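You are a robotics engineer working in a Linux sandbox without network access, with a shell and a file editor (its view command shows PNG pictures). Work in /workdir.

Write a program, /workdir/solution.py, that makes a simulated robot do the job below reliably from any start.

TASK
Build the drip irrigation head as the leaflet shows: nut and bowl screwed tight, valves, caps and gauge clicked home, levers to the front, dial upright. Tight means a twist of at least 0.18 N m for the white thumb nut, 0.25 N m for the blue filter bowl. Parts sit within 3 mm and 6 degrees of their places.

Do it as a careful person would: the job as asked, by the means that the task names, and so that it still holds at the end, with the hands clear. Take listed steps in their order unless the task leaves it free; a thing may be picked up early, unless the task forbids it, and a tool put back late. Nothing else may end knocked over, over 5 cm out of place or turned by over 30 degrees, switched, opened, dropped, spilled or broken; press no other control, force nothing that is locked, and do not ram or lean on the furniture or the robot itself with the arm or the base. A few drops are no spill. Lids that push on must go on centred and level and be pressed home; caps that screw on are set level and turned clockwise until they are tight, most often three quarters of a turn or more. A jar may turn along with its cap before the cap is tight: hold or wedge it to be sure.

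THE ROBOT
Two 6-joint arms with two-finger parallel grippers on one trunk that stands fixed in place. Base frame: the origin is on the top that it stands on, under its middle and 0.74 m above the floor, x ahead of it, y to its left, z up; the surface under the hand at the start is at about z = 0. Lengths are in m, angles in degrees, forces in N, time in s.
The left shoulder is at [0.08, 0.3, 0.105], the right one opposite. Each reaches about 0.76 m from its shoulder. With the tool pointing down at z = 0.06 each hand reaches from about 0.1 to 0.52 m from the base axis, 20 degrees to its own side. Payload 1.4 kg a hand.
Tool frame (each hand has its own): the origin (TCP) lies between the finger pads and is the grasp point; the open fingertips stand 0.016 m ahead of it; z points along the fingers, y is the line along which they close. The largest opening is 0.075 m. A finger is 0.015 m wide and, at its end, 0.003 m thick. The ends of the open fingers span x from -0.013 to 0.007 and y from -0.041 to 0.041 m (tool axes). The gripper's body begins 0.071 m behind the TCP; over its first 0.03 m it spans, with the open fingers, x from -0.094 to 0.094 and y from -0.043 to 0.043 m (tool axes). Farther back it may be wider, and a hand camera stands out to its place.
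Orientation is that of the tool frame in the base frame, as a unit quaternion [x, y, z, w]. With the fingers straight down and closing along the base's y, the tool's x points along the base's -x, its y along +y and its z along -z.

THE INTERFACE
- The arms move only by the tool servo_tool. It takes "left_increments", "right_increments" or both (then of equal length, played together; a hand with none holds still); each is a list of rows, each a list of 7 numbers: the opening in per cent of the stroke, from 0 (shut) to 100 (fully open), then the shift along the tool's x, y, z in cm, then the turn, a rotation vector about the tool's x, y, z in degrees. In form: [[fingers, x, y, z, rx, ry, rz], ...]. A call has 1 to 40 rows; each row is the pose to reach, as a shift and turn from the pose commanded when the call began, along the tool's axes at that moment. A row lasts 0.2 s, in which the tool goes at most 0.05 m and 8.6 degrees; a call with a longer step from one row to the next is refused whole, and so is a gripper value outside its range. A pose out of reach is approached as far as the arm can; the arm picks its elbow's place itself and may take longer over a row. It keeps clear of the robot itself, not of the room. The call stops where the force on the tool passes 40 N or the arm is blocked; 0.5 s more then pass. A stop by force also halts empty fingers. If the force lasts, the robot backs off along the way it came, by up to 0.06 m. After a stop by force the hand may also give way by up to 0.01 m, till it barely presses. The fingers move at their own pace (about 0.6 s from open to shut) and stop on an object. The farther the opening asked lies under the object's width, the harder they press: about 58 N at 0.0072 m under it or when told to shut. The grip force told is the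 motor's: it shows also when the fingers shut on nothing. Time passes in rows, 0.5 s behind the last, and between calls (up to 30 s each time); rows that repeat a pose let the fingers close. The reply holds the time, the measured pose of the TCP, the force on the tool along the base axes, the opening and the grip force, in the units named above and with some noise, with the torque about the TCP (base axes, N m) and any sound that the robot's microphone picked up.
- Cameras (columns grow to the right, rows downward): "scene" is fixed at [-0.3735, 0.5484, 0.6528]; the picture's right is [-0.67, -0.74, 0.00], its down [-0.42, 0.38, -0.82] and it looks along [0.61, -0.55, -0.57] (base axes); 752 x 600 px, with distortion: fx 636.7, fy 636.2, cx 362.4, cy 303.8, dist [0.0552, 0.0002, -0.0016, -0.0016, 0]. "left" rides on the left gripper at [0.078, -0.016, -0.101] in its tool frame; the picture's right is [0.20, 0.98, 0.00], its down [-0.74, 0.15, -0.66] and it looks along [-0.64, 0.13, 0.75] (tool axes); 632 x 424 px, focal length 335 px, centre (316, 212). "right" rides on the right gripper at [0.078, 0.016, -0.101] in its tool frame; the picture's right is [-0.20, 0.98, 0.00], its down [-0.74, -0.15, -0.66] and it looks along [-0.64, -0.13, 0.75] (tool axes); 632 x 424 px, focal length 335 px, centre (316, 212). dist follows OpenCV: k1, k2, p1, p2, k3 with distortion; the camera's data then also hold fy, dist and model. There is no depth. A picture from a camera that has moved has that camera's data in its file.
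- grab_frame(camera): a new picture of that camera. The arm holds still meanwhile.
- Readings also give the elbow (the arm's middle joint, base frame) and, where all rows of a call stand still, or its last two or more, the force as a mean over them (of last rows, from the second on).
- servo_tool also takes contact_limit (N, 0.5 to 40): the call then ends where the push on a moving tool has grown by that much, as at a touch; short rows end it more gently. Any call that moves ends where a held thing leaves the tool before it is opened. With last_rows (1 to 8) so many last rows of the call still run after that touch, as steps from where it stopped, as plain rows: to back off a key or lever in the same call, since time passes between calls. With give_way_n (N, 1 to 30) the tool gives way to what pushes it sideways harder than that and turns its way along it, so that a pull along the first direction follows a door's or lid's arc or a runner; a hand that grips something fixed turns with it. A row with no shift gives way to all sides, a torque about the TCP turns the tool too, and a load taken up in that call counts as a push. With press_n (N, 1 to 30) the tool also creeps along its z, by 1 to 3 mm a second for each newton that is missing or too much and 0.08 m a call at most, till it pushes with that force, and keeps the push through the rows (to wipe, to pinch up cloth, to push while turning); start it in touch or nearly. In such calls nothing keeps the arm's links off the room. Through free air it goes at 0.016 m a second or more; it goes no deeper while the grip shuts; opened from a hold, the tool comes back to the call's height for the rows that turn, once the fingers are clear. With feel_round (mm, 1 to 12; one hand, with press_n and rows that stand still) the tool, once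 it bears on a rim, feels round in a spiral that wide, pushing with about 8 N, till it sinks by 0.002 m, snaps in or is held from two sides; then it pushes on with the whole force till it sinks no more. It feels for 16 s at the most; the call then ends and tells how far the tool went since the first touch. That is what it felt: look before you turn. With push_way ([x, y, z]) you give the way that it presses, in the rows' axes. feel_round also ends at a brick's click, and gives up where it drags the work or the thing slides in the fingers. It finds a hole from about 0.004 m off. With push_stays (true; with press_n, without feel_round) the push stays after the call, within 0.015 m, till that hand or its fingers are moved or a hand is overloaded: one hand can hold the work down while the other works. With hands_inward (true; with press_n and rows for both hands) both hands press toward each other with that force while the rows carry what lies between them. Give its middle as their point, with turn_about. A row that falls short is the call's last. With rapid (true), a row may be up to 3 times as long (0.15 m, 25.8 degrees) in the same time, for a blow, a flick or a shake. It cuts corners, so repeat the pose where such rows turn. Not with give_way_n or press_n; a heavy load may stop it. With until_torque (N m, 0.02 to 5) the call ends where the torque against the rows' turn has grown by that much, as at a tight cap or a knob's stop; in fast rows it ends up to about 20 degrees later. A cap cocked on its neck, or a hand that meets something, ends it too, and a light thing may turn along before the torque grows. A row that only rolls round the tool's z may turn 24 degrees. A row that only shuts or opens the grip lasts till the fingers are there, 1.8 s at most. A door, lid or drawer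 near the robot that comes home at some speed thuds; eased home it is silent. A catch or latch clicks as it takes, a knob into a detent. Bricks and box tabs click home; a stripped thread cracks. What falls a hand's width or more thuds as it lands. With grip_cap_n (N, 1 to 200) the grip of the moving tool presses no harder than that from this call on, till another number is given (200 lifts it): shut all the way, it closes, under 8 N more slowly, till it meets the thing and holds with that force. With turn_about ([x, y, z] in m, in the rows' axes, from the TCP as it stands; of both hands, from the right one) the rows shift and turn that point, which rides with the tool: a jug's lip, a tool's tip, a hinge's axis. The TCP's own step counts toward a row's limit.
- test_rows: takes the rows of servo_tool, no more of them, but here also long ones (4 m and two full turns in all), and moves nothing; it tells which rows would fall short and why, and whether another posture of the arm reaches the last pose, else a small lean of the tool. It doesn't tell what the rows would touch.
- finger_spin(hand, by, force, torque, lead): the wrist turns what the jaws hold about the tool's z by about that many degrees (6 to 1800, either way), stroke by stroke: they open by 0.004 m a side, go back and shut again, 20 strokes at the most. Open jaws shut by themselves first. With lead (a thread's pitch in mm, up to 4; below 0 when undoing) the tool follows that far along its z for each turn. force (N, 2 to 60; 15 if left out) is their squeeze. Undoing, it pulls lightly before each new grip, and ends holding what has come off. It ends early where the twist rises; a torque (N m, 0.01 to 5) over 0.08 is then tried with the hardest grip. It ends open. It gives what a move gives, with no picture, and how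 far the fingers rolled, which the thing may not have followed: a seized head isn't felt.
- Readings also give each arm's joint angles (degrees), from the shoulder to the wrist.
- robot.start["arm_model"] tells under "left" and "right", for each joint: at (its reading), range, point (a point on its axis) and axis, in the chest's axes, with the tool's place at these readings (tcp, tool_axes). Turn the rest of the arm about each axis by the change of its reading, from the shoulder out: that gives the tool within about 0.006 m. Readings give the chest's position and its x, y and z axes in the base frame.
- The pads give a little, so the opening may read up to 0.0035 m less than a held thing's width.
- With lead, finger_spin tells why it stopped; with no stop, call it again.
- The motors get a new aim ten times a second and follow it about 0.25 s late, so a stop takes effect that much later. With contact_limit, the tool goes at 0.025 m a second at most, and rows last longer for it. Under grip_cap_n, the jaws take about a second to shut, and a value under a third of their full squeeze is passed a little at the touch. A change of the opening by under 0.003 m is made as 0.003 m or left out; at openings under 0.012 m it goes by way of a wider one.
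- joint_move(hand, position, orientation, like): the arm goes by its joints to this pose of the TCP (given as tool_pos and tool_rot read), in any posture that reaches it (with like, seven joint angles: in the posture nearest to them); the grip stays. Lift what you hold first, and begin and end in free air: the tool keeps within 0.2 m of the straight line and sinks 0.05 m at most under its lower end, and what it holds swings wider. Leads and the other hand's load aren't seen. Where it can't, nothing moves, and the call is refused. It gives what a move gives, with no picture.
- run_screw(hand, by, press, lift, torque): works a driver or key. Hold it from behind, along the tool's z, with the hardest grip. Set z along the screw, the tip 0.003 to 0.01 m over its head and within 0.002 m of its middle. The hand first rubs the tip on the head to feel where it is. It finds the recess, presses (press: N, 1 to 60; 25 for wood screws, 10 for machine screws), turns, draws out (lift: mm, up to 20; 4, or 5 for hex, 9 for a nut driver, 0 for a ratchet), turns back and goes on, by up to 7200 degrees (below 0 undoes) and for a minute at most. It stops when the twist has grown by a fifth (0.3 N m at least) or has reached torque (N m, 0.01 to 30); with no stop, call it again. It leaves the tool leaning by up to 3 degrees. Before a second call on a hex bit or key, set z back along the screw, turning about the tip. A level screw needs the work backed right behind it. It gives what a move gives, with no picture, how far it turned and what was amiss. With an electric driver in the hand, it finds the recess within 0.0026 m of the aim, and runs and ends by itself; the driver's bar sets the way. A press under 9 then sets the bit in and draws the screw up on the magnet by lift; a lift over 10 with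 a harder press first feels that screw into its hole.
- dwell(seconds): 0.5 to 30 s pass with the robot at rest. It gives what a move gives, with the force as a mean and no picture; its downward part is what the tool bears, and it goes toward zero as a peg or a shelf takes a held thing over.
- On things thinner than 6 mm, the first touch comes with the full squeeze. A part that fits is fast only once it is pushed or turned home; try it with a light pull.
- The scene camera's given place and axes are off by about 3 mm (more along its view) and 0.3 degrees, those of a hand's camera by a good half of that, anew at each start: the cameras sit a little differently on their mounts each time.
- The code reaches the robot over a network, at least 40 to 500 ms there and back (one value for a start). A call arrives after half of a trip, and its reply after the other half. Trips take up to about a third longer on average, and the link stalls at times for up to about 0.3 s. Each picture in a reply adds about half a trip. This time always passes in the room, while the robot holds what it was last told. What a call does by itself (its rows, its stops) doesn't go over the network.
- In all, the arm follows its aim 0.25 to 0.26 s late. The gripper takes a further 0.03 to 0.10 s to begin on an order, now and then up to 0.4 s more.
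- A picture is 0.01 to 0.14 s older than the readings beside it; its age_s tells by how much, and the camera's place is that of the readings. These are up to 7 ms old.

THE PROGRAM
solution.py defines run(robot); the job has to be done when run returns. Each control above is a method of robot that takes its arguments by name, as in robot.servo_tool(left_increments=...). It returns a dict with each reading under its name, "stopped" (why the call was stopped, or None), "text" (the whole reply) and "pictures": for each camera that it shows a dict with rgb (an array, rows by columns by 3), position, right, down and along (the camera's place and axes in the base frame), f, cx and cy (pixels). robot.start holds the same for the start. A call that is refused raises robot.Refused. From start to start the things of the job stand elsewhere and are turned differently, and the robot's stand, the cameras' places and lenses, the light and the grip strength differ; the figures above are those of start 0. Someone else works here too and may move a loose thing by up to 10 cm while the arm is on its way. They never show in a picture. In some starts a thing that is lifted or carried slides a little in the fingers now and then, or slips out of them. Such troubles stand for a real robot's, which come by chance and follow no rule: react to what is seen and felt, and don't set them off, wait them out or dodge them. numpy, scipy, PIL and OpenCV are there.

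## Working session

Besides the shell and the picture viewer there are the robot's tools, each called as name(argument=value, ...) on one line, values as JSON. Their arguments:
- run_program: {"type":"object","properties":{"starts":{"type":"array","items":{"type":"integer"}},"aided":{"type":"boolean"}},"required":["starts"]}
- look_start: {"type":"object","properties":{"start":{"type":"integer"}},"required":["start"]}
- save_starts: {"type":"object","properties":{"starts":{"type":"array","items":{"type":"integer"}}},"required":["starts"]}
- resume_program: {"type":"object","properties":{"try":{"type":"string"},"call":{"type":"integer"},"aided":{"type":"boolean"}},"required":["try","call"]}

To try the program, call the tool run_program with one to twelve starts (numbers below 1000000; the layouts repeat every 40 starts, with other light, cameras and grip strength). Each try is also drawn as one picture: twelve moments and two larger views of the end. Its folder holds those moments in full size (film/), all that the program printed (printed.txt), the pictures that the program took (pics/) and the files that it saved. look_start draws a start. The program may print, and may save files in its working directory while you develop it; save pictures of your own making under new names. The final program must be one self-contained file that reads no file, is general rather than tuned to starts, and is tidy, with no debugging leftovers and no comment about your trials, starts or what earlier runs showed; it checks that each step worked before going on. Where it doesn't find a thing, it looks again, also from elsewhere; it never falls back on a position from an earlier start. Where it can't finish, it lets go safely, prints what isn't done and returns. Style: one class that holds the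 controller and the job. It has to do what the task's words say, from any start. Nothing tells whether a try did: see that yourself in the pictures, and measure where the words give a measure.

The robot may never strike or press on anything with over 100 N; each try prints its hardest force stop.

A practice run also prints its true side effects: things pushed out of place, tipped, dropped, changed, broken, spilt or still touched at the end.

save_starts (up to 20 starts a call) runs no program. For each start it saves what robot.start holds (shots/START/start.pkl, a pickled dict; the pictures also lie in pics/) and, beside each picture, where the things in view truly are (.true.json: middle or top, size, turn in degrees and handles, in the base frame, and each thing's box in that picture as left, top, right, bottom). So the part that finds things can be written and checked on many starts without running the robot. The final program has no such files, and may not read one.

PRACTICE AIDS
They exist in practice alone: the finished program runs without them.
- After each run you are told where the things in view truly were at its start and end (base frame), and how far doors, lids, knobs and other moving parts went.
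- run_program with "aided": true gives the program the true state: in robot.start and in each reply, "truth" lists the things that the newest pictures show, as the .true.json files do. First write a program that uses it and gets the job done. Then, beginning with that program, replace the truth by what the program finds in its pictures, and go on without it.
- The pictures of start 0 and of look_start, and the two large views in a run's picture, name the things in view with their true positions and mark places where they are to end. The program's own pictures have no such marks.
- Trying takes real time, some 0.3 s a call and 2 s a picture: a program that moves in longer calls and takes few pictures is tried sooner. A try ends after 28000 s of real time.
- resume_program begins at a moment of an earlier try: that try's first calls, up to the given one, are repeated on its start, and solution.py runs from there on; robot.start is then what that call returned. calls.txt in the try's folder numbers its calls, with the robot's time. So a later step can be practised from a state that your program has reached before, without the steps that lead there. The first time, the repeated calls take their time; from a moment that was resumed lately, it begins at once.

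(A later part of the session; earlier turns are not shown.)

```bash
cd /workdir && cat src/30_arm.py
```

```text
# ---------------------------------------------------------------- the arms

JOINT_AXES = (2, 1, 1, 1, 0, 2)
LINKS = np.array([[20, 0, 0], [0, 0, 264], [-60, 0, 245], [0, 0, 74], [0, 0, 0], [44, 0, 166.3]]) * MM
LOWEST = np.array([-120, -80, 14, -87, -85, -117]) * DEG
HIGHEST = np.array([120, 110, 172, 87, 85, 117]) * DEG
STIFFNESS = np.array([80, 80, 80, 10, 10, 10.0])
FRICTION = np.array([0.35, 0.9, 0.85, 0.65, 0.6, 0.55]) * DEG
RUN_UP = np.array([0.6, 1.0, 1.0, 1.0, 0.8, 0.8]) * DEG
BACKLASH = 0.15 * DEG
STROKE = 0.075
PADS = np.array([0, 0, 10]) * MM
FINGERTIP_BALLS = 18

# How far the truth may lie from the readings: the joints' zeros, sag, play and scale, then the places of
# the arm's foot and of its camera. What they leave unexplained changes from posture to posture.
ERROR_SPREAD = np.r_[np.array([1.2, 1.5, 1.5, 2.5, 2.5, 3]) * DEG, np.array([0.01, 0.1, 0.1, 0.4, 0.4, 0.4]) * DEG,
                     np.full(6, 0.15 * DEG), np.full(6, 0.002), np.array([8, 8, 4]) * MM, np.array([0.7, 0.7, 1]) * DEG,
                     np.full(3, 1.7 * MM), np.full(3, 0.2 * DEG)]
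UNEXPLAINED = spread([0.5 * MM] * 3, [0.12 * DEG] * 3)


def forward(base, q):
    """Tool poses for the joint angles, with a point on each joint's axis and its direction."""
    point, axes, points, ways = np.broadcast_to(base, q.shape[:-1] + (3,)), np.eye(3), [], []
    for joint, axis in enumerate(JOINT_AXES):
        axes = axes @ about(axis, q[..., joint])
        points.append(point)
        ways.append(axes[..., axis])
        point = point + axes @ LINKS[joint]
    return pose(point, axes), np.stack(points, -2), np.stack(ways, -2)


def backward(base, tool):
    """Joint angles for tool poses, elbow up. A pose out of reach gives a stretched arm."""
    axes = tool[..., :3, :3]
    wrist = tool[..., :3, 3] - axes @ LINKS[5] - base
    yaw = np.arctan2(wrist[..., 1], wrist[..., 0])
    local = about(2, -yaw) @ axes
    pitch = np.arctan2(local[..., 0, 2], local[..., 2, 2]) % (2 * np.pi)
    out = length(wrist[..., :2]) - LINKS[0, 0] - LINKS[3, 2] * np.sin(pitch)
    up = wrist[..., 2] - LINKS[3, 2] * np.cos(pitch)
    upper, fore = length(LINKS[1:3])
    bend = np.arccos(np.clip((out ** 2 + up ** 2 - upper ** 2 - fore ** 2) / (2 * upper * fore), -1, 1))
    shoulder = np.arctan2(out, up) - np.arctan2(fore * np.sin(bend), upper + fore * np.cos(bend))
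    elbow = bend - np.arctan2(LINKS[2, 0], LINKS[2, 2])
    return np.stack([yaw, shoulder, elbow, pitch - shoulder - elbow, -np.arcsin(np.clip(local[..., 1, 2], -1, 1)),
                     np.arctan2(local[..., 1, 0], local[..., 1, 1])], -1)


def jacobian(base, q, pivot=None):
    """Twist about the pivot, or about the tool, that a turn of each joint makes."""
    tool, points, ways = forward(base, q)
    pivot = tool[..., :3, 3] if pivot is None else pivot
    return np.swapaxes(np.concatenate([np.cross(ways, pivot[..., None, :] - points), ways], -1), -1, -2)


def room_in_joints(q):
    """Angle that is left to the nearest end of a joint's range."""
    return np.minimum(q - LOWEST, HIGHEST - q).min(-1) - np.maximum(35 * DEG - q[..., 2], 0)


def error_causes(q, play):
    """What each joint's error grows with: nothing, its load, its last way of turning and its angle."""
    tool, points, ways = forward(np.zeros(3), q)
    centres = np.stack([points[..., 1, :], points[..., 1:3, :].mean(-2), points[..., 2:4, :].mean(-2),
                        points[..., 3, :], points[..., 4, :], points[..., 5, :] + 0.07 * tool[..., :3, 2]], -2)
    masses = np.array([0, 1.5, 1.0, 0.45, 0.4, 0.7])[:, None]
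    beyond = np.cumsum((masses * centres)[..., ::-1, :], -2)[..., ::-1, :] - np.cumsum(masses[::-1], 0)[::-1] * points
    load = (np.cross(beyond, -9.81 * Z) * ways).sum(-1)
    return np.stack([np.ones_like(q), load, play + 0 * q, q - np.array([0, 30, 90, 50, 0, 0]) * DEG], -2)


def true_angles(errors, q, play):
    return q + (errors[:24].reshape(4, 6) * error_causes(q, play)).sum(-2)


def camera_model(arm, q, play, pivot):
    """Camera poses by the arm's error model, and the twist about the pivot that each error adds."""
    angles = true_angles(arm.errors, q, play)
    tool = motion(arm.base, arm.errors[24:30]) @ forward(arm.base, angles)[0]
    camera = tool @ nudged(arm.mount, arm.errors[30:])
    by_joint = jacobian(arm.base, angles, pivot)[..., None, :] * error_causes(q, play)[..., None, :, :]
    slopes = [by_joint.reshape(q.shape[:-1] + (6, 24))]
    for origin, axes in ((arm.base, np.eye(3) + 0 * tool[..., :3, :3]), (camera[..., :3, 3], tool[..., :3, :3])):
        swing = np.cross(axes, (pivot - origin)[..., None], axis=-2)
        slopes += [np.concatenate([axes, 0 * axes], -2), np.concatenate([swing, axes], -2)]
    return camera, np.concatenate(slopes, -1)


def calibrate(arm):
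    """Fits the arm's error model to all that its camera has seen of the fixtures."""
    q, play, pivot, guess, information, pull = (np.array(column) for column in zip(*arm.sightings))
    blur = np.linalg.inv(np.eye(6) + information @ UNEXPLAINED)
    weight, prior = blur @ information, np.diag(ERROR_SPREAD ** -2.0)
    for _ in range(3):
        camera, slopes = camera_model(arm, q, play, pivot)
        drift = twist_between(pose(pivot), camera @ inverse(guess) @ pose(pivot))
        left = pull - np.einsum("nij,nj->ni", information, drift)
        force = np.einsum("nij,nj->ni", blur, left)
        strain = np.einsum("ni,nij,nj->n", force, np.linalg.pinv(weight, 1e-9), force)
        trust = 1 / (1 + strain / 30) if len(q) > 3 else np.ones(len(q))
        trust[-1] = max(trust[-1], 0.3)
        arm.doubt = np.linalg.inv(prior + np.einsum("n,nia,nij,njb->ab", trust, slopes, weight, slopes, optimize=True))
        step = arm.doubt @ (np.einsum("n,nia,ni->a", trust, slopes, force) - prior @ arm.errors)
        arm.errors = arm.errors + step
    rest = np.linalg.solve(information[-1] + np.linalg.inv(UNEXPLAINED), left[-1] - information[-1] @ slopes[-1] @ step)
    arm.local = SimpleNamespace(q=q[-1], pivot=pivot[-1], twist=rest)


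def hand_balls(gap, side):
    """Balls (x, y, z and radius, in the tool frame) that cover the fingers, the gripper and its camera."""
    finger = [(x, y, z, r) for z, y, r, xs in ((14.5, 1.5, 1.5, (-5, 0, 5.5)), (7, 2, 2.5, (-10, -3, 4.5)),
                                              (-4, 3, 3.5, (-17, -7, 3.5)), (-18, 4.5, 5, (-26, -12, 2)),
                                              (-34, 7.5, 8, (-36, -18, -1)), (-52, 11, 11.5, (-48, -26, -4)))
              for x in xs]
    balls = [(x, sign * (y + gap / 2 / MM), z, r) for x, y, z, r in finger for sign in (-1, 1)]
    balls += [(x, y, -82, 16) for x in (-79, -47, -14) for y in (-28, 0, 28)]
    balls += [(-44, 0, z, 36) for z in (-110, -140)]
    balls += [(80, -16 * side, -104, 21), (48, -11 * side, -108, 12), (20, -6 * side, -108, 12)]
    return np.array(balls) * MM


def link_balls(points):
    """Centres and radii of balls that cover the arm from its upper link to its wrist."""
    shares = ((1, 0.7, 42), (2, 0, 52), (2, 0.33, 45), (2, 0.66, 40), (3, 0, 46), (4, 0, 58))
    centres = [points[..., k, :] + share * (points[..., k + 1, :] - points[..., k, :]) for k, share, _ in shares]
    return np.stack(centres, -2), np.array([radius for _, _, radius in shares]) * MM


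def hull_planes(points):
    planes = ConvexHull(np.array(points) * MM).equations
    return planes[np.unique(planes.round(4), axis=0, return_index=True)[1]]


def hand_screens(tool, gap):
    """The fingers and their carriage as convex sets of planes: what they hide from the hand's camera."""
    levels = ((17.5, (-8, 9), 4.5), (-12, (-31, 9), 9), (-55, (-62, 9), 26), (-72, (-62, 9), 28))
    screens = [hull_planes([(x, y, z) for x in (-95, 8) for y in (-75, 75) for z in (-61, -92)])]
    for sign in (-1, 1):
        for section in (levels[:2], levels[1:]):
            screens.append(hull_planes([(x, sign * (gap / 2 / MM + y), z)
                                        for z, xs, thick in section for x in xs for y in (-1.5, thick)]))
    return [planes @ inverse(tool) for planes in screens]


def grasps_of(kind, azimuths, tilts):
    """Tool poses in the part's frame, closing across its axis: turned about it, and tilted from its top."""
    azimuth, tilt = lattice(azimuths, tilts).T
    beyond = 0.0015 + 0.006 * np.abs(np.cos(tilt)) + 0.007 * np.abs(np.sin(tilt))
    height = np.where(np.cos(tilt) >= 0, np.maximum(kind.grip, kind.free[0] + beyond),
                      np.minimum(kind.grip, kind.free[1] - beyond))
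    return pose(np.outer(height, Z), about(2, azimuth) @ about(1, np.pi - tilt)) @ pose(-PADS)
```

```bash
cd /workdir && cat src/40_job.py
```

```text
# ---------------------------------------------------------------- the controller and the job

class Trouble(Exception):
    """A step that did not work."""


class Assembler:
    """Drives both arms, keeps a picture of the bench and works through the leaflet."""

    def __init__(self, robot):
        self.robot = robot
        self.random = np.random.default_rng(1)
        self.arms = [self.make_arm("left", 1), self.make_arm("right", -1)]
        self.bench = None
        self.leaflet = joined()
        self.parts = []
        self.read(robot.start)
        for arm in self.arms:
            arm.aim = arm.q.copy()
        feet = [placed(ARM_FOOT, pose(arm.base * [1, 1, 0])) for arm in self.arms]
        self.frame = joined(MAST, *feet)

    # ------------------------------------------------------------ readings and the arms' true places

    def make_arm(self, name, side):
        start = self.robot.start
        shoulder = np.array(start["arm_model"][name]["point"])
        base = np.array(start["chest position"]) + np.r_[shoulder[0, :2], shoulder[1, 2]]
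        tool = pose(start[name + "_tool_pos"], Rotation.from_quat(start[name + "_tool_rot"]).as_matrix())
        return SimpleNamespace(
            name=name, side=side, base=base, mount=inverse(tool) @ make_view(start["pictures"][name]).pose,
            errors=np.zeros(len(ERROR_SPREAD)), doubt=spread(ERROR_SPREAD), sightings=[], local=None,
            q=None, aim=None, lags=np.outer([-1, 1], FRICTION), way=np.zeros(6), play=np.zeros(6),
            gap=STROKE, opening=STROKE, load=None, grasp=None)

    def read(self, reply):
        """Takes in the readings; the tool's pose refines the coarser joint angles."""
        weights = np.r_[[1 / (0.1 * MM)] * 3, [1 / (0.06 * DEG)] * 3]
        for arm in self.arms:
            angles = np.delete(reply[arm.name + "_joint angles"], 2) - np.array([0, 0, 0, 0, 90, 0])
            q = angles * DEG * [-arm.side, 1, 1, 1, -arm.side, -arm.side]
            tool = pose(reply[arm.name + "_tool_pos"], Rotation.from_quat(reply[arm.name + "_tool_rot"]).as_matrix())
            slopes = weights[:, None] * jacobian(arm.base, q)
            miss = weights * twist_between(forward(arm.base, q)[0], tool)
            q = q + np.linalg.solve(slopes.T @ slopes + np.eye(6) / (0.035 * DEG) ** 2, slopes.T @ miss)
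            if arm.q is not None:
                arm.play = np.clip(arm.play + (q - arm.q) / BACKLASH, -1, 1)
            arm.q, arm.gap = q, reply[arm.name + "_finger_gap"]
            arm.force = np.array(reply[arm.name + "_ft_force"])
        return reply

    @staticmethod
    def correction(arm, q):
        """The change of frame from the plain model to the truth, with what the last picture has added."""
        stand = motion(arm.base, arm.errors[24:30])
        if arm.local is None:
            return stand
        away = length((np.reshape(q, (-1, 6))[0] - arm.local.q) * [1.5, 1.5, 1.5, 1, 1, 1])
        return motion(arm.local.pivot, arm.local.twist * np.exp(-(away / 0.9) ** 2)) @ stand

    def tool_of(self, arm, q=None):
        """Where the tool truly is, now or at those joint readings."""
        q = arm.q if q is None else q
        return self.correction(arm, q) @ forward(arm.base, true_angles(arm.errors, q, arm.play))[0]

    def angles_for(self, arm, tools):
        """The joint readings at which the tool truly is at those poses."""
        q = backward(arm.base, tools)
        for _ in range(2):
            plain = backward(arm.base, inverse(self.correction(arm, q)) @ tools)
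            q = plain - (true_angles(arm.errors, q, arm.play) - q)
        return q

    # ------------------------------------------------------------ room to move

    def other(self, arm):
        return self.arms[arm is self.arms[0]]

    def arm_solids(self, arm):
        tool = self.tool_of(arm)
        points = forward(arm.base, true_angles(arm.errors, arm.q, arm.play))[1]
        links = [beam(points[k] - 0.04 * unit(points[k + 1] - points[k]),
                      points[k + 1] + 0.04 * unit(points[k + 1] - points[k]), radius)
                 for k, radius in ((1, 52), (2, 60), (3, 62))]
        return joined(*links, placed(HAND, tool))

    def fixed_solids(self):
        fitted = [placed(part.kind.shape, part.pose) for part in self.parts if part.fitted]
        return joined(placed(FIXTURES, self.bench), *fitted)

    def loose_solids(self, but=None):
        held = [arm.load for arm in self.arms]
        return joined(*[placed(part.kind.shape, part.pose) for part in self.parts
                        if not part.fitted and part is not but and not any(part is load for load in held)])

    def obstacles(self, arm, but=None):
        fixtures = joined() if self.bench is None else placed(FIXTURES, self.bench)
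        parts = [placed(part.kind.shape, part.pose) for part in self.parts
                 if part is not but and not any(part is a.load for a in self.arms)]
        return joined(fixtures, *parts, self.leaflet, self.frame, self.arm_solids(self.other(arm)))

    def rooms(self, arm, q, solids, gap=None, load=None):
        """Distance from each ball of the arm, in each of the postures, to the solids, the bench and itself."""
        q = np.reshape(q, (-1, 6))
        tools, points, _ = forward(arm.base, true_angles(arm.errors, q, arm.play))
        stand = motion(arm.base, arm.errors[24:30])
        hand = hand_balls(arm.gap if gap is None else gap, arm.side)
        hand = hand if load is None else np.vstack([hand, load])
        links, link_radii = link_balls(apply(stand, points))
        centres = np.concatenate([apply(stand @ tools, hand[:, :3]), links], 1)
        room = np.minimum(distance_to(solids, centres.reshape(-1, 3)).reshape(centres.shape[:2]), centres[..., 2])
        upper = (points[:, 2] - points[:, 1])[:, None]
        offset = centres[:, :len(hand)] - points[:, None, 1]
        along = np.clip((offset * upper).sum(-1, keepdims=True) / LINKS[1, 2] ** 2, 0, 1)
        own = np.minimum(length(offset - along * upper) - 0.052, length(offset) - 0.07)
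        room[:, :len(hand)] = np.minimum(room[:, :len(hand)], own)
        return room - np.r_[hand[:, 3], link_radii]

    def clearance(self, arm, q, solids, gap=None, load=None):
        return self.rooms(arm, q, solids, gap, load).min(1)

    @staticmethod
    def load_balls(kind, grasp):
        heights = np.arange(0.003, kind.height, 0.015)
        radius = max(kind.width / 2, 0.016)
        return np.c_[apply(grasp, np.outer(heights, Z)), np.full(len(heights), radius)]

    def route(self, arm, goal):
        """Postures that lead to the goal through free air."""
        solids = self.obstacles(arm)
        load = None if arm.load is None else self.load_balls(arm.load.kind, arm.grasp)
        ends = np.array([arm.q, goal])
        end_room = self.clearance(arm, ends, solids, load=load)
        end_points = forward(arm.base, ends)[0][:, :3, 3]

        def shortfall(path):
            corners = np.array([arm.q] + path)
            steps = np.concatenate([np.linspace(a, b, 2 + int(np.abs(b - a).max() / (2.5 * DEG)))
                                    for a, b in zip(corners, corners[1:])])
            away = length(forward(arm.base, steps)[0][:, None, :3, 3] - end_points)
            wanted = np.minimum((end_room - 0.002 + 0.2 * away).min(1), 0.025)
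            return (wanted - self.clearance(arm, steps, solids, load=load)).max()

        def raised(q, angle):
            return np.clip(q - angle * DEG * np.array([0, 1, 0, 0, 0, 0]), LOWEST, HIGHEST)

        paths = [[goal]] + [[raised(arm.q, a), raised(goal, b), goal] for a, b in
                            ((8, 8), (18, 18), (8, 25), (25, 8), (30, 30), (45, 45))]
        for _ in range(40):
            vias = [raised(q, self.random.uniform(0, 45)) + self.random.normal(0, 15 * DEG, 6) for q in ends]
            paths.append([*np.clip(vias, LOWEST, HIGHEST), goal])
        least = np.inf, None
        for path in paths:
            missing = shortfall(path)
            if missing <= 0:
                return path
            least = min(least, (missing, path), key=lambda pair: pair[0])
        if least[0] > 0.01:
            raise Trouble("there is no free way for the %s arm" % arm.name)
        return least[1]

    # ------------------------------------------------------------ moving

    def drive(self, arm, aims, pace=1.0, hold=1, **options):
        """Plays joint aims as rows of the tool, and returns the last reply."""
        steps, last = [], arm.aim
        for aim in np.clip(aims, LOWEST - 0.8 * DEG, HIGHEST + 0.8 * DEG):
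            tools = forward(arm.base, np.linspace(last, aim, 9))[0]
            twists = twist_between(tools[:-1], tools[1:])
            rows = 8 * max(length(twists[:, :3]).max() / 0.044, length(twists[:, 3:]).max() / (8 * DEG))
            steps += list(np.linspace(last, aim, 2 + int(rows / pace))[1:])
            last = aim
        steps += [last] * hold
        for first in range(0, len(steps), 40):
            chunk = np.array(steps[first:first + 40])
            moves = inverse(forward(arm.base, arm.aim)[0]) @ forward(arm.base, chunk)[0]
            rows = np.c_[np.full(len(chunk), 100 * arm.opening / STROKE), moves[:, :3, 3] * 100,
                         turn_vector(moves[:, :3, :3]) / DEG]
            reply = self.read(self.robot.servo_tool(**{arm.name + "_increments": rows.tolist()}, **options))
            arm.aim = chunk[-1]
            self.robot.note("aim", arm=arm.name, aim=arm.aim, q=arm.q, way=arm.way)  # dev
            if reply["stopped"]:
                arm.aim, arm.way = arm.q.copy(), np.zeros(6)
                break
            if "out of reach" in reply["text"]:
                self.resume_control(arm)
                raise Trouble("the %s arm fell short" % arm.name)
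        return reply

    def follow(self, arm, path, pace=1.0, hold=1, touching=False, **options):
        """Goes through the postures, leading each joint by as much as its friction holds it back."""
        aims, last, lead, turned_at = [], arm.q, arm.aim - arm.q, arm.q
        for q in path:
            way = np.where(np.abs(q - last) > 0.03 * DEG, np.sign(q - last), arm.way)
            turned_at = np.where(way != arm.way, last, turned_at)
            new_lead = np.where(way > 0, arm.lags[1], arm.lags[0]) * np.abs(way)
            if np.abs(q - last).max() < 15 * DEG and np.abs(new_lead - lead).max() > 0.4 * DEG:
                aims.append(last + new_lead)
            aims.append(q + new_lead)
            last, lead, arm.way = q, new_lead, way
        reply = self.drive(arm, aims, pace, hold, **options)
        moved = (arm.q - turned_at) * arm.way
        arm.play = np.where(moved > 2 * BACKLASH, arm.way, arm.play)
        if not touching and not reply["stopped"]:
            lag = np.clip((arm.aim - arm.q) * arm.way, 0.2 * FRICTION, 2.6 * FRICTION) * arm.way
            for row, sign in enumerate((-1, 1)):
                arm.lags[row] = np.where((moved > 0.25 * DEG) & (arm.way == sign), lag, arm.lags[row])
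        return reply

    def travel(self, arm, goal, pace=1.0):
        reply = self.follow(arm, self.route(arm, goal), pace, hold=2)
        if reply["stopped"] or np.abs(arm.q - goal).max() > 6 * DEG:
            raise Trouble("the %s arm was held up on its way" % arm.name)

    def glide(self, arm, goal, pace=0.35, **options):
        """Takes the tool to its goal along a straight line."""
        start = self.tool_of(arm)
        twist = twist_between(start, goal)
        count = 1 + int(max(length(twist[:3]) / 0.012, length(twist[3:]) / (4 * DEG)))
        tools = np.array([nudged(start, twist * (k + 1) / count) for k in range(count)])
        return self.follow(arm, list(self.angles_for(arm, tools)), pace, **options)

    def arrive(self, arm, goal, way, point=PADS, within=1.0 * MM, tries=3):
        """Brings the tool to its goal along the way given, as often as it takes to get that point there.

        A joint at rest sticks and then jumps, so each try starts with a short run-up for all joints.
        """
        for _ in range(tries):
            q, before = self.angles_for(arm, np.array([goal, shifted(goal, -0.008 * way)]))
            run_up = np.where(q >= before, 1, -1) * np.maximum(np.abs(q - before), RUN_UP)
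            run_up[[0, 4, 5]] = np.where(np.abs(q - before) < RUN_UP / 2, RUN_UP, run_up)[[0, 4, 5]]
            self.follow(arm, [q - run_up, q - 0.5 * run_up, q], hold=2)
            miss = apply(goal, point) - apply(self.tool_of(arm), point)
            self.robot.note("miss", miss=miss)  # dev
            if length(miss - 0.5 * (miss @ way) * way) < within:
                return True
        return False

    def set_fingers(self, arm, opening, rows=2, **options):
        arm.opening = float(np.clip(opening, 0, STROKE))
        return self.drive(arm, [arm.aim], hold=rows - 1, **options)

    def resume_control(self, arm):
        """Makes the arm's aim known again, after the robot has moved it in a way of its own."""
        goal = np.clip(arm.q, LOWEST, HIGHEST)
        tool = forward(arm.base, goal)[0]
        self.read(self.robot.joint_move(hand=arm.name, position=tool[:3, 3].tolist(),
                                        orientation=Rotation.from_matrix(tool[:3, :3]).as_quat().tolist()))
        arm.aim, arm.way = goal, np.zeros(6)

    # ------------------------------------------------------------ looking

    def aim_view(self, arm, view, camera):
        view.pose = camera
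        view.screens = hand_screens(camera @ inverse(nudged(arm.mount, arm.errors[30:])), arm.gap)

    def look(self, arm):
        """A picture by the hand's camera, whose place is found from the fixtures that it shows."""
        reply = self.robot.grab_frame(camera=arm.name)
        self.truth = reply.get("truth")  # dev
        view = make_view(reply["pictures"][arm.name])
        arm.q = backward(arm.base, view.pose @ inverse(arm.mount))
        guess = self.tool_of(arm) @ nudged(arm.mount, arm.errors[30:])
        pivot = guess[:3, 3] + 0.15 * guess[:3, 2]
        slopes = camera_model(arm, arm.q, arm.play, pivot)[1]
        doubt = 2 * (slopes @ arm.doubt @ slopes.T + UNEXPLAINED)
        self.aim_view(arm, view, guess)
        shape = placed(self.fixed_solids(), pose(-pivot))
        others = joined(self.loose_solids(), self.arm_solids(self.other(arm)), self.frame)
        if arm.load is not None:
            others = joined(others, placed(arm.load.kind.shape, self.tool_of(arm) @ arm.grasp))
        reach = 2.5 * view.f * (np.sqrt(np.trace(doubt[3:, 3:])) + np.sqrt(np.trace(doubt[:3, :3])) / 0.25) / 2
        reach = int(np.clip(reach, 6, 66))
        fits = []
        for roll in (0, -3.5, 3.5) if reach > 30 else (0,):
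            start = pose(pivot, turn(roll * DEG * guess[:3, 2]))
            fit = fit_model(view, shape, start, doubt, others, reach, (10, 6, 4, 2.5, 2) if reach > 12 else (4, 2.5, 2))
            fits.append((fit, start))
        fit, start = max(fits, key=lambda pair: pair[0].score)
        view.anchored = fit.score > 0.42 and fit.count > 60 and fit.surprise < 6
        if view.anchored:
            pull = -(fit.information + np.linalg.inv(doubt)) @ fit.drift
            arm.sightings.append((arm.q, arm.play, pivot, pose(pivot) @ inverse(start) @ guess, fit.information, pull))
            calibrate(arm)
            self.aim_view(arm, view, self.tool_of(arm) @ nudged(arm.mount, arm.errors[30:]))
        print("  look", arm.name, "score %.2f n %d reach %d surprise %.1f" % (fit.score, fit.count, reach, fit.surprise), "moved", (twist_between(pose(pivot), view.pose @ inverse(guess) @ pose(pivot)) / np.r_[[MM] * 3, [DEG] * 3]).round(1))  # dev
        self.robot.note("look", arm=arm.name, camera=view.pose, q=arm.q, play=arm.play, gap=arm.gap, bench=self.bench, tool=self.tool_of(arm), score=fit.score, anchored=view.anchored, sighting=arm.sightings[-1] if view.anchored else None, load=None if arm.load is None else (arm.load.kind.name, arm.grasp), parts=[(p.kind.name, p.pose, p.fitted) for p in self.parts if p is not arm.load])  # dev
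        return view

    def viewpoints(self, arm, points, lowest=0.2, count=2500):
        """Postures high over the bench, and which of the points the camera sees well from each."""
        q = self.random.uniform(np.array([-115, -25, 45, 35, -35, -110]) * DEG,
                                np.array([115, 45, 125, 86, 35, 110]) * DEG, (count, 6))
        tools = forward(arm.base, q)[0]
        cameras = tools @ arm.mount
        keep = (tools[:, 2, 3] > lowest) & (cameras[:, 2, 3] < lowest + 0.24) & (cameras[:, 2, 2] < -0.45)
        keep &= arm.side * tools[:, 1, 3] > 0.03
        q, cameras = q[keep], cameras[keep]
        keep = self.clearance(arm, q, self.obstacles(arm)) > 0.028
        q, cameras = q[keep], cameras[keep]
        local = apply(inverse(cameras), points)
        across, down = np.moveaxis(local[..., :2] / np.maximum(local[..., 2:], 1e-3), -1, 0)
        seen = (np.abs(across) < 0.82) & (down > -0.54) & ((down < -0.2) | (np.abs(across) < 0.15) & (down < 0.3))
        seen &= (length(local) < 0.55) & (cameras[:, None, 2, 3] > 0.6 * length(local))
        return q, seen

    def park(self, arm):
        self.travel(arm, np.array([55 * arm.side, -20, 100, 70, 0, 0]) * DEG)

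    def scene_view(self):
        view = make_view(self.robot.grab_frame(camera="scene")["pictures"]["scene"])
        view.pose = self.scene_correction @ view.pose
        return view

    def robot_solids(self):
        return joined(self.frame, *[self.arm_solids(arm) for arm in self.arms])

    def find_bench(self):
        """Finds the manifold, with the rack and the ring's stand, in the scene camera's picture."""
        view = make_view(self.robot.start["pictures"]["scene"])
        seeds = [pose([0.26, y, 0]) for y in np.arange(-0.35, 0.36, 0.14)]
        doubt = spread([0.01, 0.01, 0.002], [0.3 * DEG, 0.3 * DEG, 2 * DEG])
        fit = search_bench(view, FIXTURES, seeds, (0.12, 0.08), self.robot_solids(), doubt)
        yaw = turn_vector(fit.pose[:3, :3])[2]
        self.bench = pose(fit.pose[:3, 3] * [1, 1, 0], about(2, yaw))
        self.scene_correction = self.bench @ inverse(fit.pose)
        view.pose = self.scene_correction @ view.pose
        place, sure = find_leaflet([view], [hidden_by(view, self.robot_solids())], self.bench)
        self.leaflet = placed(LEAFLET, place)

    # ------------------------------------------------------------ choosing a grasp

    def grasp_costs(self, arm, part, place, grasps, shifts, gap):
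        """What speaks against each grasp of the part at that place, and at the shifts (up, back) from it."""
        tools = place @ grasps
        costs = np.full(len(tools), np.inf)
        chosen = np.nonzero((tools[:, 2, 2] < -np.cos(56 * DEG)) & (np.abs(tools[:, 2, 1]) < 0.3))[0]
        stages = np.array([shifted(tools[chosen], up * Z - back * tools[chosen, :3, 2]) for up, back in shifts])
        q = backward(arm.base, stages)
        near = room_in_joints(q).min(0) > -6 * DEG
        chosen, stages = chosen[near], stages[:, near]
        if not len(chosen):
            return costs
        q = self.angles_for(arm, stages)
        spare = room_in_joints(q).min(0)
        rooms = self.rooms(arm, q, self.obstacles(arm, but=part), gap).reshape(q.shape[:2] + (-1,)).min(0)
        rooms[:, FINGERTIP_BALLS:] -= 0.002
        cost = 2 * np.maximum(1 - spare / (7 * DEG), 0) ** 2 + 0.4 * (np.maximum(1 - rooms / 0.014, 0) ** 2).sum(1)
        cost += (np.arccos(-tools[chosen, 2, 2].clip(-1, 1)) / (40 * DEG)) ** 2 + (tools[chosen, 2, 1] / 0.15) ** 2
        cost += 0.15 * (q[0, :, 5] / (90 * DEG)) ** 2 + (length(stages[0, :, :2, 3] - arm.base[:2]) / 0.45) ** 4
        costs[chosen] = np.where((spare > 1.0 * DEG) & (rooms.min(1) > 0), cost, np.inf)
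        return costs

    # ------------------------------------------------------------ picking up

    def refit(self, view, part, doubt, search):
        others = joined(self.fixed_solids(), self.loose_solids(but=part))
        return fit_model(view, part.kind.shape, part.pose, doubt, others, search)

    def fit_load(self, arm, view):
        """Measures how the held part sits in the fingers."""
        tool = self.tool_of(arm)
        frame = np.kron(np.eye(2), tool[:3, :3])
        kind, guess = arm.load.kind, tool @ arm.grasp
        others = joined(self.fixed_solids(), self.loose_solids())
        doubt = frame @ spread([2 * MM, 1.5 * MM, 1.2 * MM], [1 * DEG, 3 * DEG, 2 * DEG]) @ frame.T
        fit = fit_model(view, kind.shape, guess, doubt, others, 10)
        print("  load", kind.name, "score %.2f n %d surprise %.1f" % (fit.score, fit.count, fit.surprise), (frame.T @ twist_between(guess, fit.pose)) / np.r_[[MM] * 3, [DEG] * 3])  # dev
        self.robot.note("load", pose=fit.pose)  # dev
        if fit.score > 0.3:
            arm.grasp = inverse(tool) @ fit.pose
        return fit
```

```bash
cd /workdir && cat dev/x_common.py dev/e6.py dev/e7.py dev/e8.py dev/logger.py dev/lib.py dev/build.py dev/show.py; python3 dev/show.py 012 38 46 q
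```

```text
KIND_OF={'ring':RING,'pack':PACK,'nut':NUT,'cap':CAP,'bowl':BOWL,'gauge':GAUGE,'head':HEAD}
def truth_parts(A,truth):
    """dev: parts from the truth, in the program's world frame"""
    o=[t for t in truth if 'ring' in t['name']][0]['centre']
    M=A.bench@pose([-o[0]-0.02,-o[1]+0.29,0])
    for t in truth:
        w=t['name'].split(); k=VALVES[w[0]] if w[-1]=='valve' else KIND_OF.get(w[-1])
        if k is None: continue
        c=np.array(t['centre'],float)
        if t['tilt']==0:
            c[2]=t['foot_top_z'][0]
            if w[-1]=='valve': c[0]+=0.008
            p=pose(c,about(2,(t['yaw']+90)*DEG))
        else:
            p=pose(c,about(2,t['yaw']*DEG)@about(1,t['tilt']*DEG))@pose([0,0,-k.height/2])
        A.parts.append(SimpleNamespace(kind=k,pose=M@p,fitted=False))
def calibrate_arms(A,n=4,arms=None):
    pts=apply(A.bench,np.array([[x,y,0.02] for x in (0,0.13) for y in np.arange(-0.3,0.25,0.05)]))
    for arm in A.arms: A.park(arm)
    for arm in arms or A.arms:
        q,seen=A.viewpoints(arm,pts); used=[]
        for k in range(n):
            far=np.min([length(q-u) for u in used],0) if used else 0
            i=np.argmax(np.minimum(seen.sum(1),12)/12+0.5*np.minimum(far,1.3)-0.1*length(q-arm.q))
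            used.append(q[i]); A.travel(arm,q[i]); A.look(arm)
        print(arm.name,'errors',arm.errors[:6]/DEG,arm.errors[24:27]/MM,arm.errors[27:30]/DEG,arm.errors[30:33]/MM)
        A.park(arm)
def down(p,yaw,tilt=0): return pose(p,about(2,yaw*DEG)@about(1,(180-tilt)*DEG))
def radial(arm,p): return np.arctan2(p[1]-arm.base[1],p[0]-arm.base[0])/DEG
AZ=np.arange(24)*15*DEG; TI=np.arange(-170,181,10)*DEG
def extra(r): return {k:v for k,v in r.items() if not k.startswith(('left','right','chest','pictures','text','truth','t')) and v}
def tail(r): return ' | '.join(l for l in r['text'].splitlines() if not l.startswith(('left_','right_','chest','t:','left j','right j')))
def direct(A,part,seat,entry,free=True,tilts=TI,arms=None,dial=0):
    k=part.kind; G=grasps_of(k,AZ,tilts); best=None
    for arm in arms or A.arms:
        c1=A.grasp_costs(arm,part,part.pose,G,((0,0),(0,0.055),(0.03,0)),min(k.width+0.014,STROKE)).reshape(24,-1)
        c2=A.grasp_costs(arm,part,seat,G,((0,0),(entry+0.012,0),(0,0.02)),k.width+0.006).reshape(24,-1)
        for r in (range(24) if k.turns==0 or not free else range(0,24,24//k.turns)):
            c=c1+np.roll(c2,-r,0); i=np.argmin(c)
            if best is None or c.flat[i]<best[0]: best=(c.flat[i],arm,G[i],seat@pose(axes=about(2,AZ[r])),AZ[i//len(tilts)]/DEG,tilts[i%len(tilts)]/DEG)
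    print('PLAN',k.name,'cost %.1f'%best[0],best[1].name,'az',best[4],'tilt',best[5]); return best[1:4]
def misses(robot,n): return ['%.1f'%(length(x[1]['miss'])/MM) for x in robot.log[n:] if x[0]=='note:miss']
def pick(A,arm,part,G,force=200):
    k=part.kind; T=part.pose@G; way=T[:3,2]
    arm.opening=min(k.width+0.014,STROKE)
    A.travel(arm,A.angles_for(arm,shifted(T,-0.055*way))); v=A.look(arm)
    upright=abs(part.pose[2,2])>0.99
    f=A.refit(v,part,spread([4*MM,4*MM,0.5*MM],[0.2*DEG,0.2*DEG,0.01*DEG if upright and k.turns==0 else 5*DEG]),14)
    print('  refit score %.2f n %d'%(f.score,f.count),twist_between(part.pose,f.pose)/np.r_[[MM]*3,[DEG]*3]); 
    if f.score>0.3: part.pose=f.pose
    T=part.pose@G; n=len(A.robot.log)
    A.arrive(arm,shifted(T,-0.02*way),way,within=1.2*MM,tries=2); A.glide(arm,T,hold=2)
    print('  at grasp',misses(A.robot,n),twist_between(T,A.tool_of(arm))/np.r_[[MM]*3,[DEG]*3])
    r=A.set_fingers(arm,0,rows=4,grip_cap_n=force); print('  gap',arm.gap,r[arm.name+'_grip_force'],tail(r))
    arm.load=part; arm.grasp=inverse(A.tool_of(arm))@part.pose; arm.grasp[1,3]=0
    A.glide(arm,shifted(A.tool_of(arm),0.03*Z)); print('  lifted gap',arm.gap)
def hover(A,arm,seat,entry,offset=(0,0,0)):
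    foot=lambda: arm.grasp[:3,3]
    goal=lambda h: shifted(seat,(entry+h)*Z+offset)@inverse(arm.grasp)
    A.travel(arm,A.angles_for(arm,goal(0.014))); A.fit_load(arm,A.look(arm)); n=len(A.robot.log)
    A.arrive(arm,goal(0.004),-Z,foot(),0.6*MM,2); A.fit_load(arm,A.look(arm))
    A.arrive(arm,goal(0.003),-Z,foot(),0.5*MM,3); print('  hover',misses(A.robot,n),where(A,arm,seat))
    return goal
def where(A,arm,seat): return twist_between(seat,A.tool_of(arm)@arm.grasp)/np.r_[[MM]*3,[DEG]*3]
def let_go(A,arm,back=0.025):
    part=arm.load; part.pose=A.tool_of(arm)@arm.grasp
    A.drive(arm,[arm.q]); arm.way=np.zeros(6)
    r=A.set_fingers(arm,part.kind.width+0.012,rows=3); arm.load=None; T=A.tool_of(arm)
    r2=A.glide(arm,shifted(T,-back*T[:3,2])); print('  released',tail(r),tail(r2))
def push(A,arm,base_aim,force):
    J=jacobian(arm.base,arm.q)
    return A.drive(arm,[base_aim+J[:3].T@(-force*Z)/STIFFNESS],pace=0.25,hold=2)
def named(A,kind,near=None):
    c=[p for p in A.parts if p.kind is kind and not p.fitted]
    return min(c,key=lambda p:length(p.pose[:3,3]-(A.bench[:3,3] if near is None else near)))
def go(robot):
    A=Assembler(robot); A.find_bench(); truth_parts(A,robot.start['truth'])
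    calibrate_arms(A,arms=A.arms[1:])
    for colour,off in (('green',0),('yellow',1.0),('blue',2.0)):
        part=named(A,VALVES[colour]); seat=A.bench@pose([0,SOCKET_Y[colour]*MM,0.043])
        arm,G,seat=direct(A,part,seat,0.014,arms=A.arms[1:]); pick(A,arm,part,G)
        goal=hover(A,arm,seat,0.014,np.array([0,off*MM,0]))
        for h in (-0.004,-0.010,-0.015):
            r=A.glide(arm,goal(h),hold=2,touching=True); print('  down',h,where(A,arm,seat),arm.force,tail(r))
        A.fit_load(arm,A.look(arm))
        if where(A,arm,seat)[2]>11:
            r=A.drive(arm,[arm.aim],hold=1,press_n=20,feel_round=4); print('  feel',where(A,arm,seat),arm.force,tail(r))
            A.fit_load(arm,A.look(arm)); print('  ',where(A,arm,seat))
        else:
            aim=arm.aim
            for F in (5,10,15,20,25,30):
                r=push(A,arm,aim,F); print('  push',F,where(A,arm,seat),arm.force,tail(r))
                if r['stopped']: break
            A.fit_load(arm,A.look(arm)); print('  ',where(A,arm,seat))
        let_go(A,arm); part.fitted=True; part.pose=seat; A.resume_control(arm); A.look(arm)
        print([ (t['centre'],t['yaw'],t['tilt'],t['foot_top_z']) for t in A.truth if colour in t['name']])
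    A.park(arm)
def tr(A,w): print('TRUTH',[(t['centre'],t['yaw'],t['tilt'],t['foot_top_z'],t['size']) for t in A.truth if w in t['name'] and t['centre'][2]>0.035])
def lower(A,arm,goal,seat,hs):
    for h in hs:
        r=A.glide(arm,goal(h),hold=2,touching=True); print('  down',h,where(A,arm,seat),arm.force,tail(r))
def go(robot):
    A=Assembler(robot); A.find_bench(); truth_parts(A,robot.start['truth'])
    arms=A.arms[:1]; calibrate_arms(A,arms=arms)
    at=lambda z: A.bench@pose([0,FILTER_Y*MM,z])
    part=named(A,RING); arm,G,seat=direct(A,part,at(0.054),0.09,arms=arms); pick(A,arm,part,G,3)
    A.travel(arm,A.angles_for(arm,shifted(seat,0.1*Z)@inverse(arm.grasp))); A.look(arm); A.glide(arm,shifted(seat,0.035*Z)@inverse(arm.grasp))
    goal=lambda h: shifted(seat,(0.017+h)*Z)@inverse(arm.grasp)
    A.fit_load(arm,A.look(arm)); A.arrive(arm,goal(0.004),-Z,arm.grasp[:3,3],0.6*MM,3); A.fit_load(arm,A.look(arm))
    lower(A,arm,goal,seat,(-0.004,-0.012,-0.018)); A.look(arm); let_go(A,arm); A.glide(arm,shifted(A.tool_of(arm),0.05*Z)); A.look(arm); tr(A,'ring'); part.fitted=True; part.pose=at(0.05)
    for k in range(4):
        z=0.0705+0.014*k; part=named(A,PACK); arm,G,seat=direct(A,part,at(z),0.14-z,arms=arms); pick(A,arm,part,G,20)
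        goal=hover(A,arm,seat,0.14-z); lower(A,arm,goal,seat,[h for h in (-0.012,-0.022) if h>z-0.14]+[z-0.14]); let_go(A,arm,max(0.02,0.15-z)); A.look(arm); tr(A,'pack'); part.fitted=True; part.pose=seat
    part=named(A,NUT); arm,G,seat=direct(A,part,at(0.126),0.014,tilts=np.array([0.]),arms=arms); pick(A,arm,part,G,20)
    goal=hover(A,arm,seat,0.014); lower(A,arm,goal,seat,(-0.003,-0.008,-0.013)); A.fit_load(arm,A.look(arm)); tr(A,'nut')
    for k in range(3):
        r=A.read(robot.finger_spin(hand=arm.name,by=720,force=15,torque=0.3,lead=2)); print('SPIN',r['t'],where(A,arm,seat),arm.q/DEG,arm.gap,tail(r)); A.look(arm); tr(A,'nut')
        if r['stopped']: break
    arm.load=None; part.fitted=True; part.pose=seat; arm.opening=0.05; A.resume_control(arm); A.set_fingers(arm,0.05); A.glide(arm,shifted(A.tool_of(arm),0.02*Z)); A.look(arm); tr(A,'nut')
    part=named(A,BOWL); arm,G,seat=direct(A,part,at(0.058),0.145-0.058,arms=arms); pick(A,arm,part,G,200)
    goal=hover(A,arm,seat,0.145-0.058); lower(A,arm,goal,seat,(-0.015,-0.04,-0.065)); A.fit_load(arm,A.look(arm)); lower(A,arm,goal,seat,(-0.073,-0.08,-0.086)); tr(A,'bowl')
    let_go(A,arm,0.05); A.look(arm); tr(A,'bowl')
    T=down(apply(seat,[0,0,0.08]),radial(arm,seat[:3,3])+90); arm.opening=0.072
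    part.pose=seat; A.travel(arm,A.angles_for(arm,down(apply(seat,[0,0,0.135]),radial(arm,seat[:3,3])+90))*[1,1,1,0,1,1]+[0,0,0,86*DEG,0,0]); A.glide(arm,shifted(T,0.02*Z)); A.look(arm); A.arrive(arm,T,-Z)
    for k in range(3):
        r=A.read(robot.finger_spin(hand=arm.name,by=720,force=20,torque=0.4,lead=3)); print('SPIN',r['t'],A.tool_of(arm)[:3,3]/MM,arm.q/DEG,arm.gap,tail(r)); A.look(arm); tr(A,'bowl'); tr(A,'ring')
        if r['stopped']: break
def tr(A,w): print('TRUTH',[(t['centre'],t['yaw'],t['tilt'],t['foot_top_z'],t['size']) for t in A.truth if w in t['name']])
def go(robot):
    A=Assembler(robot); A.find_bench(); truth_parts(A,robot.start['truth'])
    arms=A.arms[:1]; calibrate_arms(A,arms=arms); arm=arms[0]
    p=apply(A.bench,[-0.085,-0.03,0])
    for yaw,tilt,gap in ((-20,0,0.03),(-20,0,0.0),(-20,25,0.03),(-40,-25,0.03)):
        T=down(p,yaw,tilt)@pose([0,0,-0.016]); arm.opening=gap
        print('clear',A.clearance(arm,A.angles_for(arm,shifted(T,0.02*Z)),A.obstacles(arm),gap),room_in_joints(A.angles_for(arm,shifted(T,0.04*Z))))
        if A.clearance(arm,A.angles_for(arm,shifted(T,0.02*Z)),A.obstacles(arm),gap)<0.003: continue
        A.travel(arm,A.angles_for(arm,shifted(T,0.04*Z))); A.look(arm); A.arrive(arm,shifted(T,0.012*Z),-Z); A.look(arm)
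        n=len(arm.sightings)
        for z in (0.004,-0.003,-0.01,-0.016):
            A.glide(arm,shifted(T,z*Z),hold=2,touching=True); a=apply(A.tool_of(arm),[0,0,0.016])[2]/MM
            keep=arm.errors,arm.doubt,arm.local
            v=A.look(arm); b=apply(A.tool_of(arm),[0,0,0.016])[2]/MM
            arm.errors,arm.doubt,arm.local=keep; del arm.sightings[n:]
            print('touch',tilt,gap,z,'model %.1f seen %.1f'%(a,b),arm.force)
        A.glide(arm,shifted(T,0.04*Z))
    part=named(A,RING); home=part.pose
    for force,dz,tilt in ((3,0,0),(3,-0.004,0),(8,-0.003,0),(20,-0.003,0)):
        part.pose=home
        arm,G,seat=direct(A,part,shifted(home,0.01*Z),0.01,tilts=np.array([tilt*DEG]),arms=arms); pick(A,arm,part,shifted(G,dz*Z),force)
        A.fit_load(arm,A.look(arm)); tr(A,'ring'); print('gap',arm.gap)
        if arm.gap>0.03:
            A.arrive(arm,shifted(home,0.008*Z)@inverse(arm.grasp),-Z); A.glide(arm,shifted(home,0.001*Z)@inverse(arm.grasp),hold=2); 
        let_go(A,arm,0.04); A.look(arm); tr(A,'ring')
class Logged:
    """dev only: records every call and reply"""
    def __init__(self, robot):
        self._r = robot; self.Refused = robot.Refused; self.start = robot.start
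        self.log = [('start', {}, self._strip(robot.start))]
    def _strip(self, r):
        d = {k: v for k, v in r.items() if k != 'pictures'}
        d['pictures'] = {c: {k: v for k, v in p.items() if k != 'rgb'} for c, p in r.get('pictures', {}).items()}
        return d
    def __getattr__(self, name):
        f = getattr(self._r, name)
        def call(**kw):
            try:
                r = f(**kw)
            except self.Refused as e:
                self.log.append((name, kw, {'refused': str(e)})); raise
            self.log.append((name, kw, self._strip(r)))
            return r
        return call
    def note(self, what, **kw):
        self.log.append(('note:' + what, kw, {}))
    def save(self):
        import pickle
        pickle.dump(self.log, open('log.pkl', 'wb'))
import sys,glob,os
sys.path.insert(0,'/workdir/dev')
from util import *
for _f in sorted(glob.glob('/workdir/src/[0-8]*.py')):
    exec(compile(open(_f).read(),_f,'exec'))
def draw(view,edges,match=None,scale=2,img=None,col=None):
    im=img if img is not None else cv2.resize(np.clip(view.image*1.15,0,255).astype(np.uint8)[:,:,::-1],None,fx=scale,fy=scale,interpolation=cv2.INTER_CUBIC)
    px=(project(view,edges.points)+0.5)*scale-0.5
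    for k,p in enumerate(px):
        c=col or ((0,255,0) if match is None or match[k]>0.4 else (0,0,255))
        cv2.circle(im,(int(round(p[0]*16)),int(round(p[1]*16))),12,c,-1,cv2.LINE_AA,4)
    return im
def runlog(run):
    """yields (kind, kw, reply, png files) """
    L=pickle.load(open(run+'/log.pkl','rb'))
    return L
def runpics(run):
    """list of (png, camera, last readings, index in log)"""
    L=runlog(run); files=sorted(glob.glob(run+'/pics/*.png'))
    files=[f for f in files if not os.path.basename(f).startswith('000_')]
    out=[];k=0;last=None
    for i,(n,kw,r) in enumerate(L):
        if 't' in r: last=r
        if n=='grab_frame':
            if k<len(files): out.append((files[k],kw['camera'],last,i))
            k+=1
    return out,L
"""python3 dev/build.py [extra.py ...] -> dev build with logger;  python3 dev/build.py final -> clean build"""
import sys,glob
parts=[open(f).read() for f in sorted(glob.glob('/workdir/src/[0-8]*.py'))]
if sys.argv[1:]==['final']:
    s=''.join(parts)+open('/workdir/src/90_run.py').read()
    s=''.join(l for l in s.splitlines(True) if not l.rstrip().endswith('# dev'))
else:
    s=''.join(parts)+'\n\n'+open('/workdir/dev/logger.py').read()+'\n'+''.join(open(f).read() for f in sys.argv[1:])+'''
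_dbg=[]
def print(*a,**k):
    if not _dbg: _dbg.append(open('dbg.txt','w'))
    _dbg[0].write(' '.join(str(x) for x in a)+'\\n'); _dbg[0].flush()
def run(robot):
    np.set_printoptions(precision=2,suppress=True,linewidth=200)
    robot=Logged(robot)
    try: go(robot)
    finally: robot.save()
'''
compile(s,'solution.py','exec')
open('/workdir/solution.py','w').write(s)
"""show.py RUN from to : list calls"""
from lib import *
np.set_printoptions(precision=1,suppress=True,linewidth=190,floatmode='fixed',sign=' ')
run=sorted(glob.glob(f'runs/{sys.argv[1]}*'))[-1]; L=runlog(run); a,b=int(sys.argv[2]),int(sys.argv[3]); k=0
for i,(n,kw,r) in enumerate(L):
    if n.startswith('note') or n=='start': continue
    k+=1
    if not a<=k<=b: continue
    if n=='grab_frame': print(k,'PIC',kw['camera']); continue
    h=kw.get('hand') or [x for x in kw if 'incre' in x][0].split('_')[0]
    nx=L[i+1][1] if i+1<len(L) and L[i+1][0]=='note:aim' else None
    txt=' | '.join(l for l in r.get('text','').splitlines() if not l.startswith(('left_','right_','chest','t:','left j','right j','stops so')))
    print(k,n[:6],h[0],r.get('t'),len(kw.get(h+'_increments',[])),(np.array(r[h+'_tool_pos'])*1000) if 't' in r else r,'gap',r.get(h+'_finger_gap'),'F',r.get(h+'_ft_force'),*(('q',nx['q']/DEG,'lag',(nx['aim']-nx['q'])/DEG) if nx and len(sys.argv)>4 else ()),{a:b for a,b in kw.items() if 'incre' not in a and a not in('hand','position','orientation')} or '',txt[:260])
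38 PIC left
39 servo_ l 64.1 8 [176.0 -14.5  61.1] gap 0.0 F [-1.2, -0.1, -2.3] q [-64.3  19.2  96.4  61.1   1.2 -40.0] lag [ 0.1 -1.1 -1.2  0.6 -0.6  0.4]  
40 servo_ l 66.1 6 [166.9 -12.9  65.3] gap 0.0301 F [1.0, -4.1, 2.0] q [-75.2   4.1 114.3  43.6 -19.0 -48.0] lag [-0.1 -0.9  0.9 -1.0 -0.9 -0.5]  
41 PIC left
42 servo_ l 68.3 7 [165.7 -16.5  40.8] gap 0.0301 F [0.6, -0.4, 1.8] q [-75.7   5.8 118.4  37.2 -19.5 -48.8] lag [ 0.4  1.6  1.4 -1.7  0.8  0.6]  left hand out of reach, approached as far as the arm can: row 5 (row 5: the arm would meet the robot's body; short by 0.008 m and 1.0 degrees)
43 joint_ l 69.3 0 [166.1 -16.5  41.1] gap 0.0301 F [0.5, 0.7, -0.3]  
```

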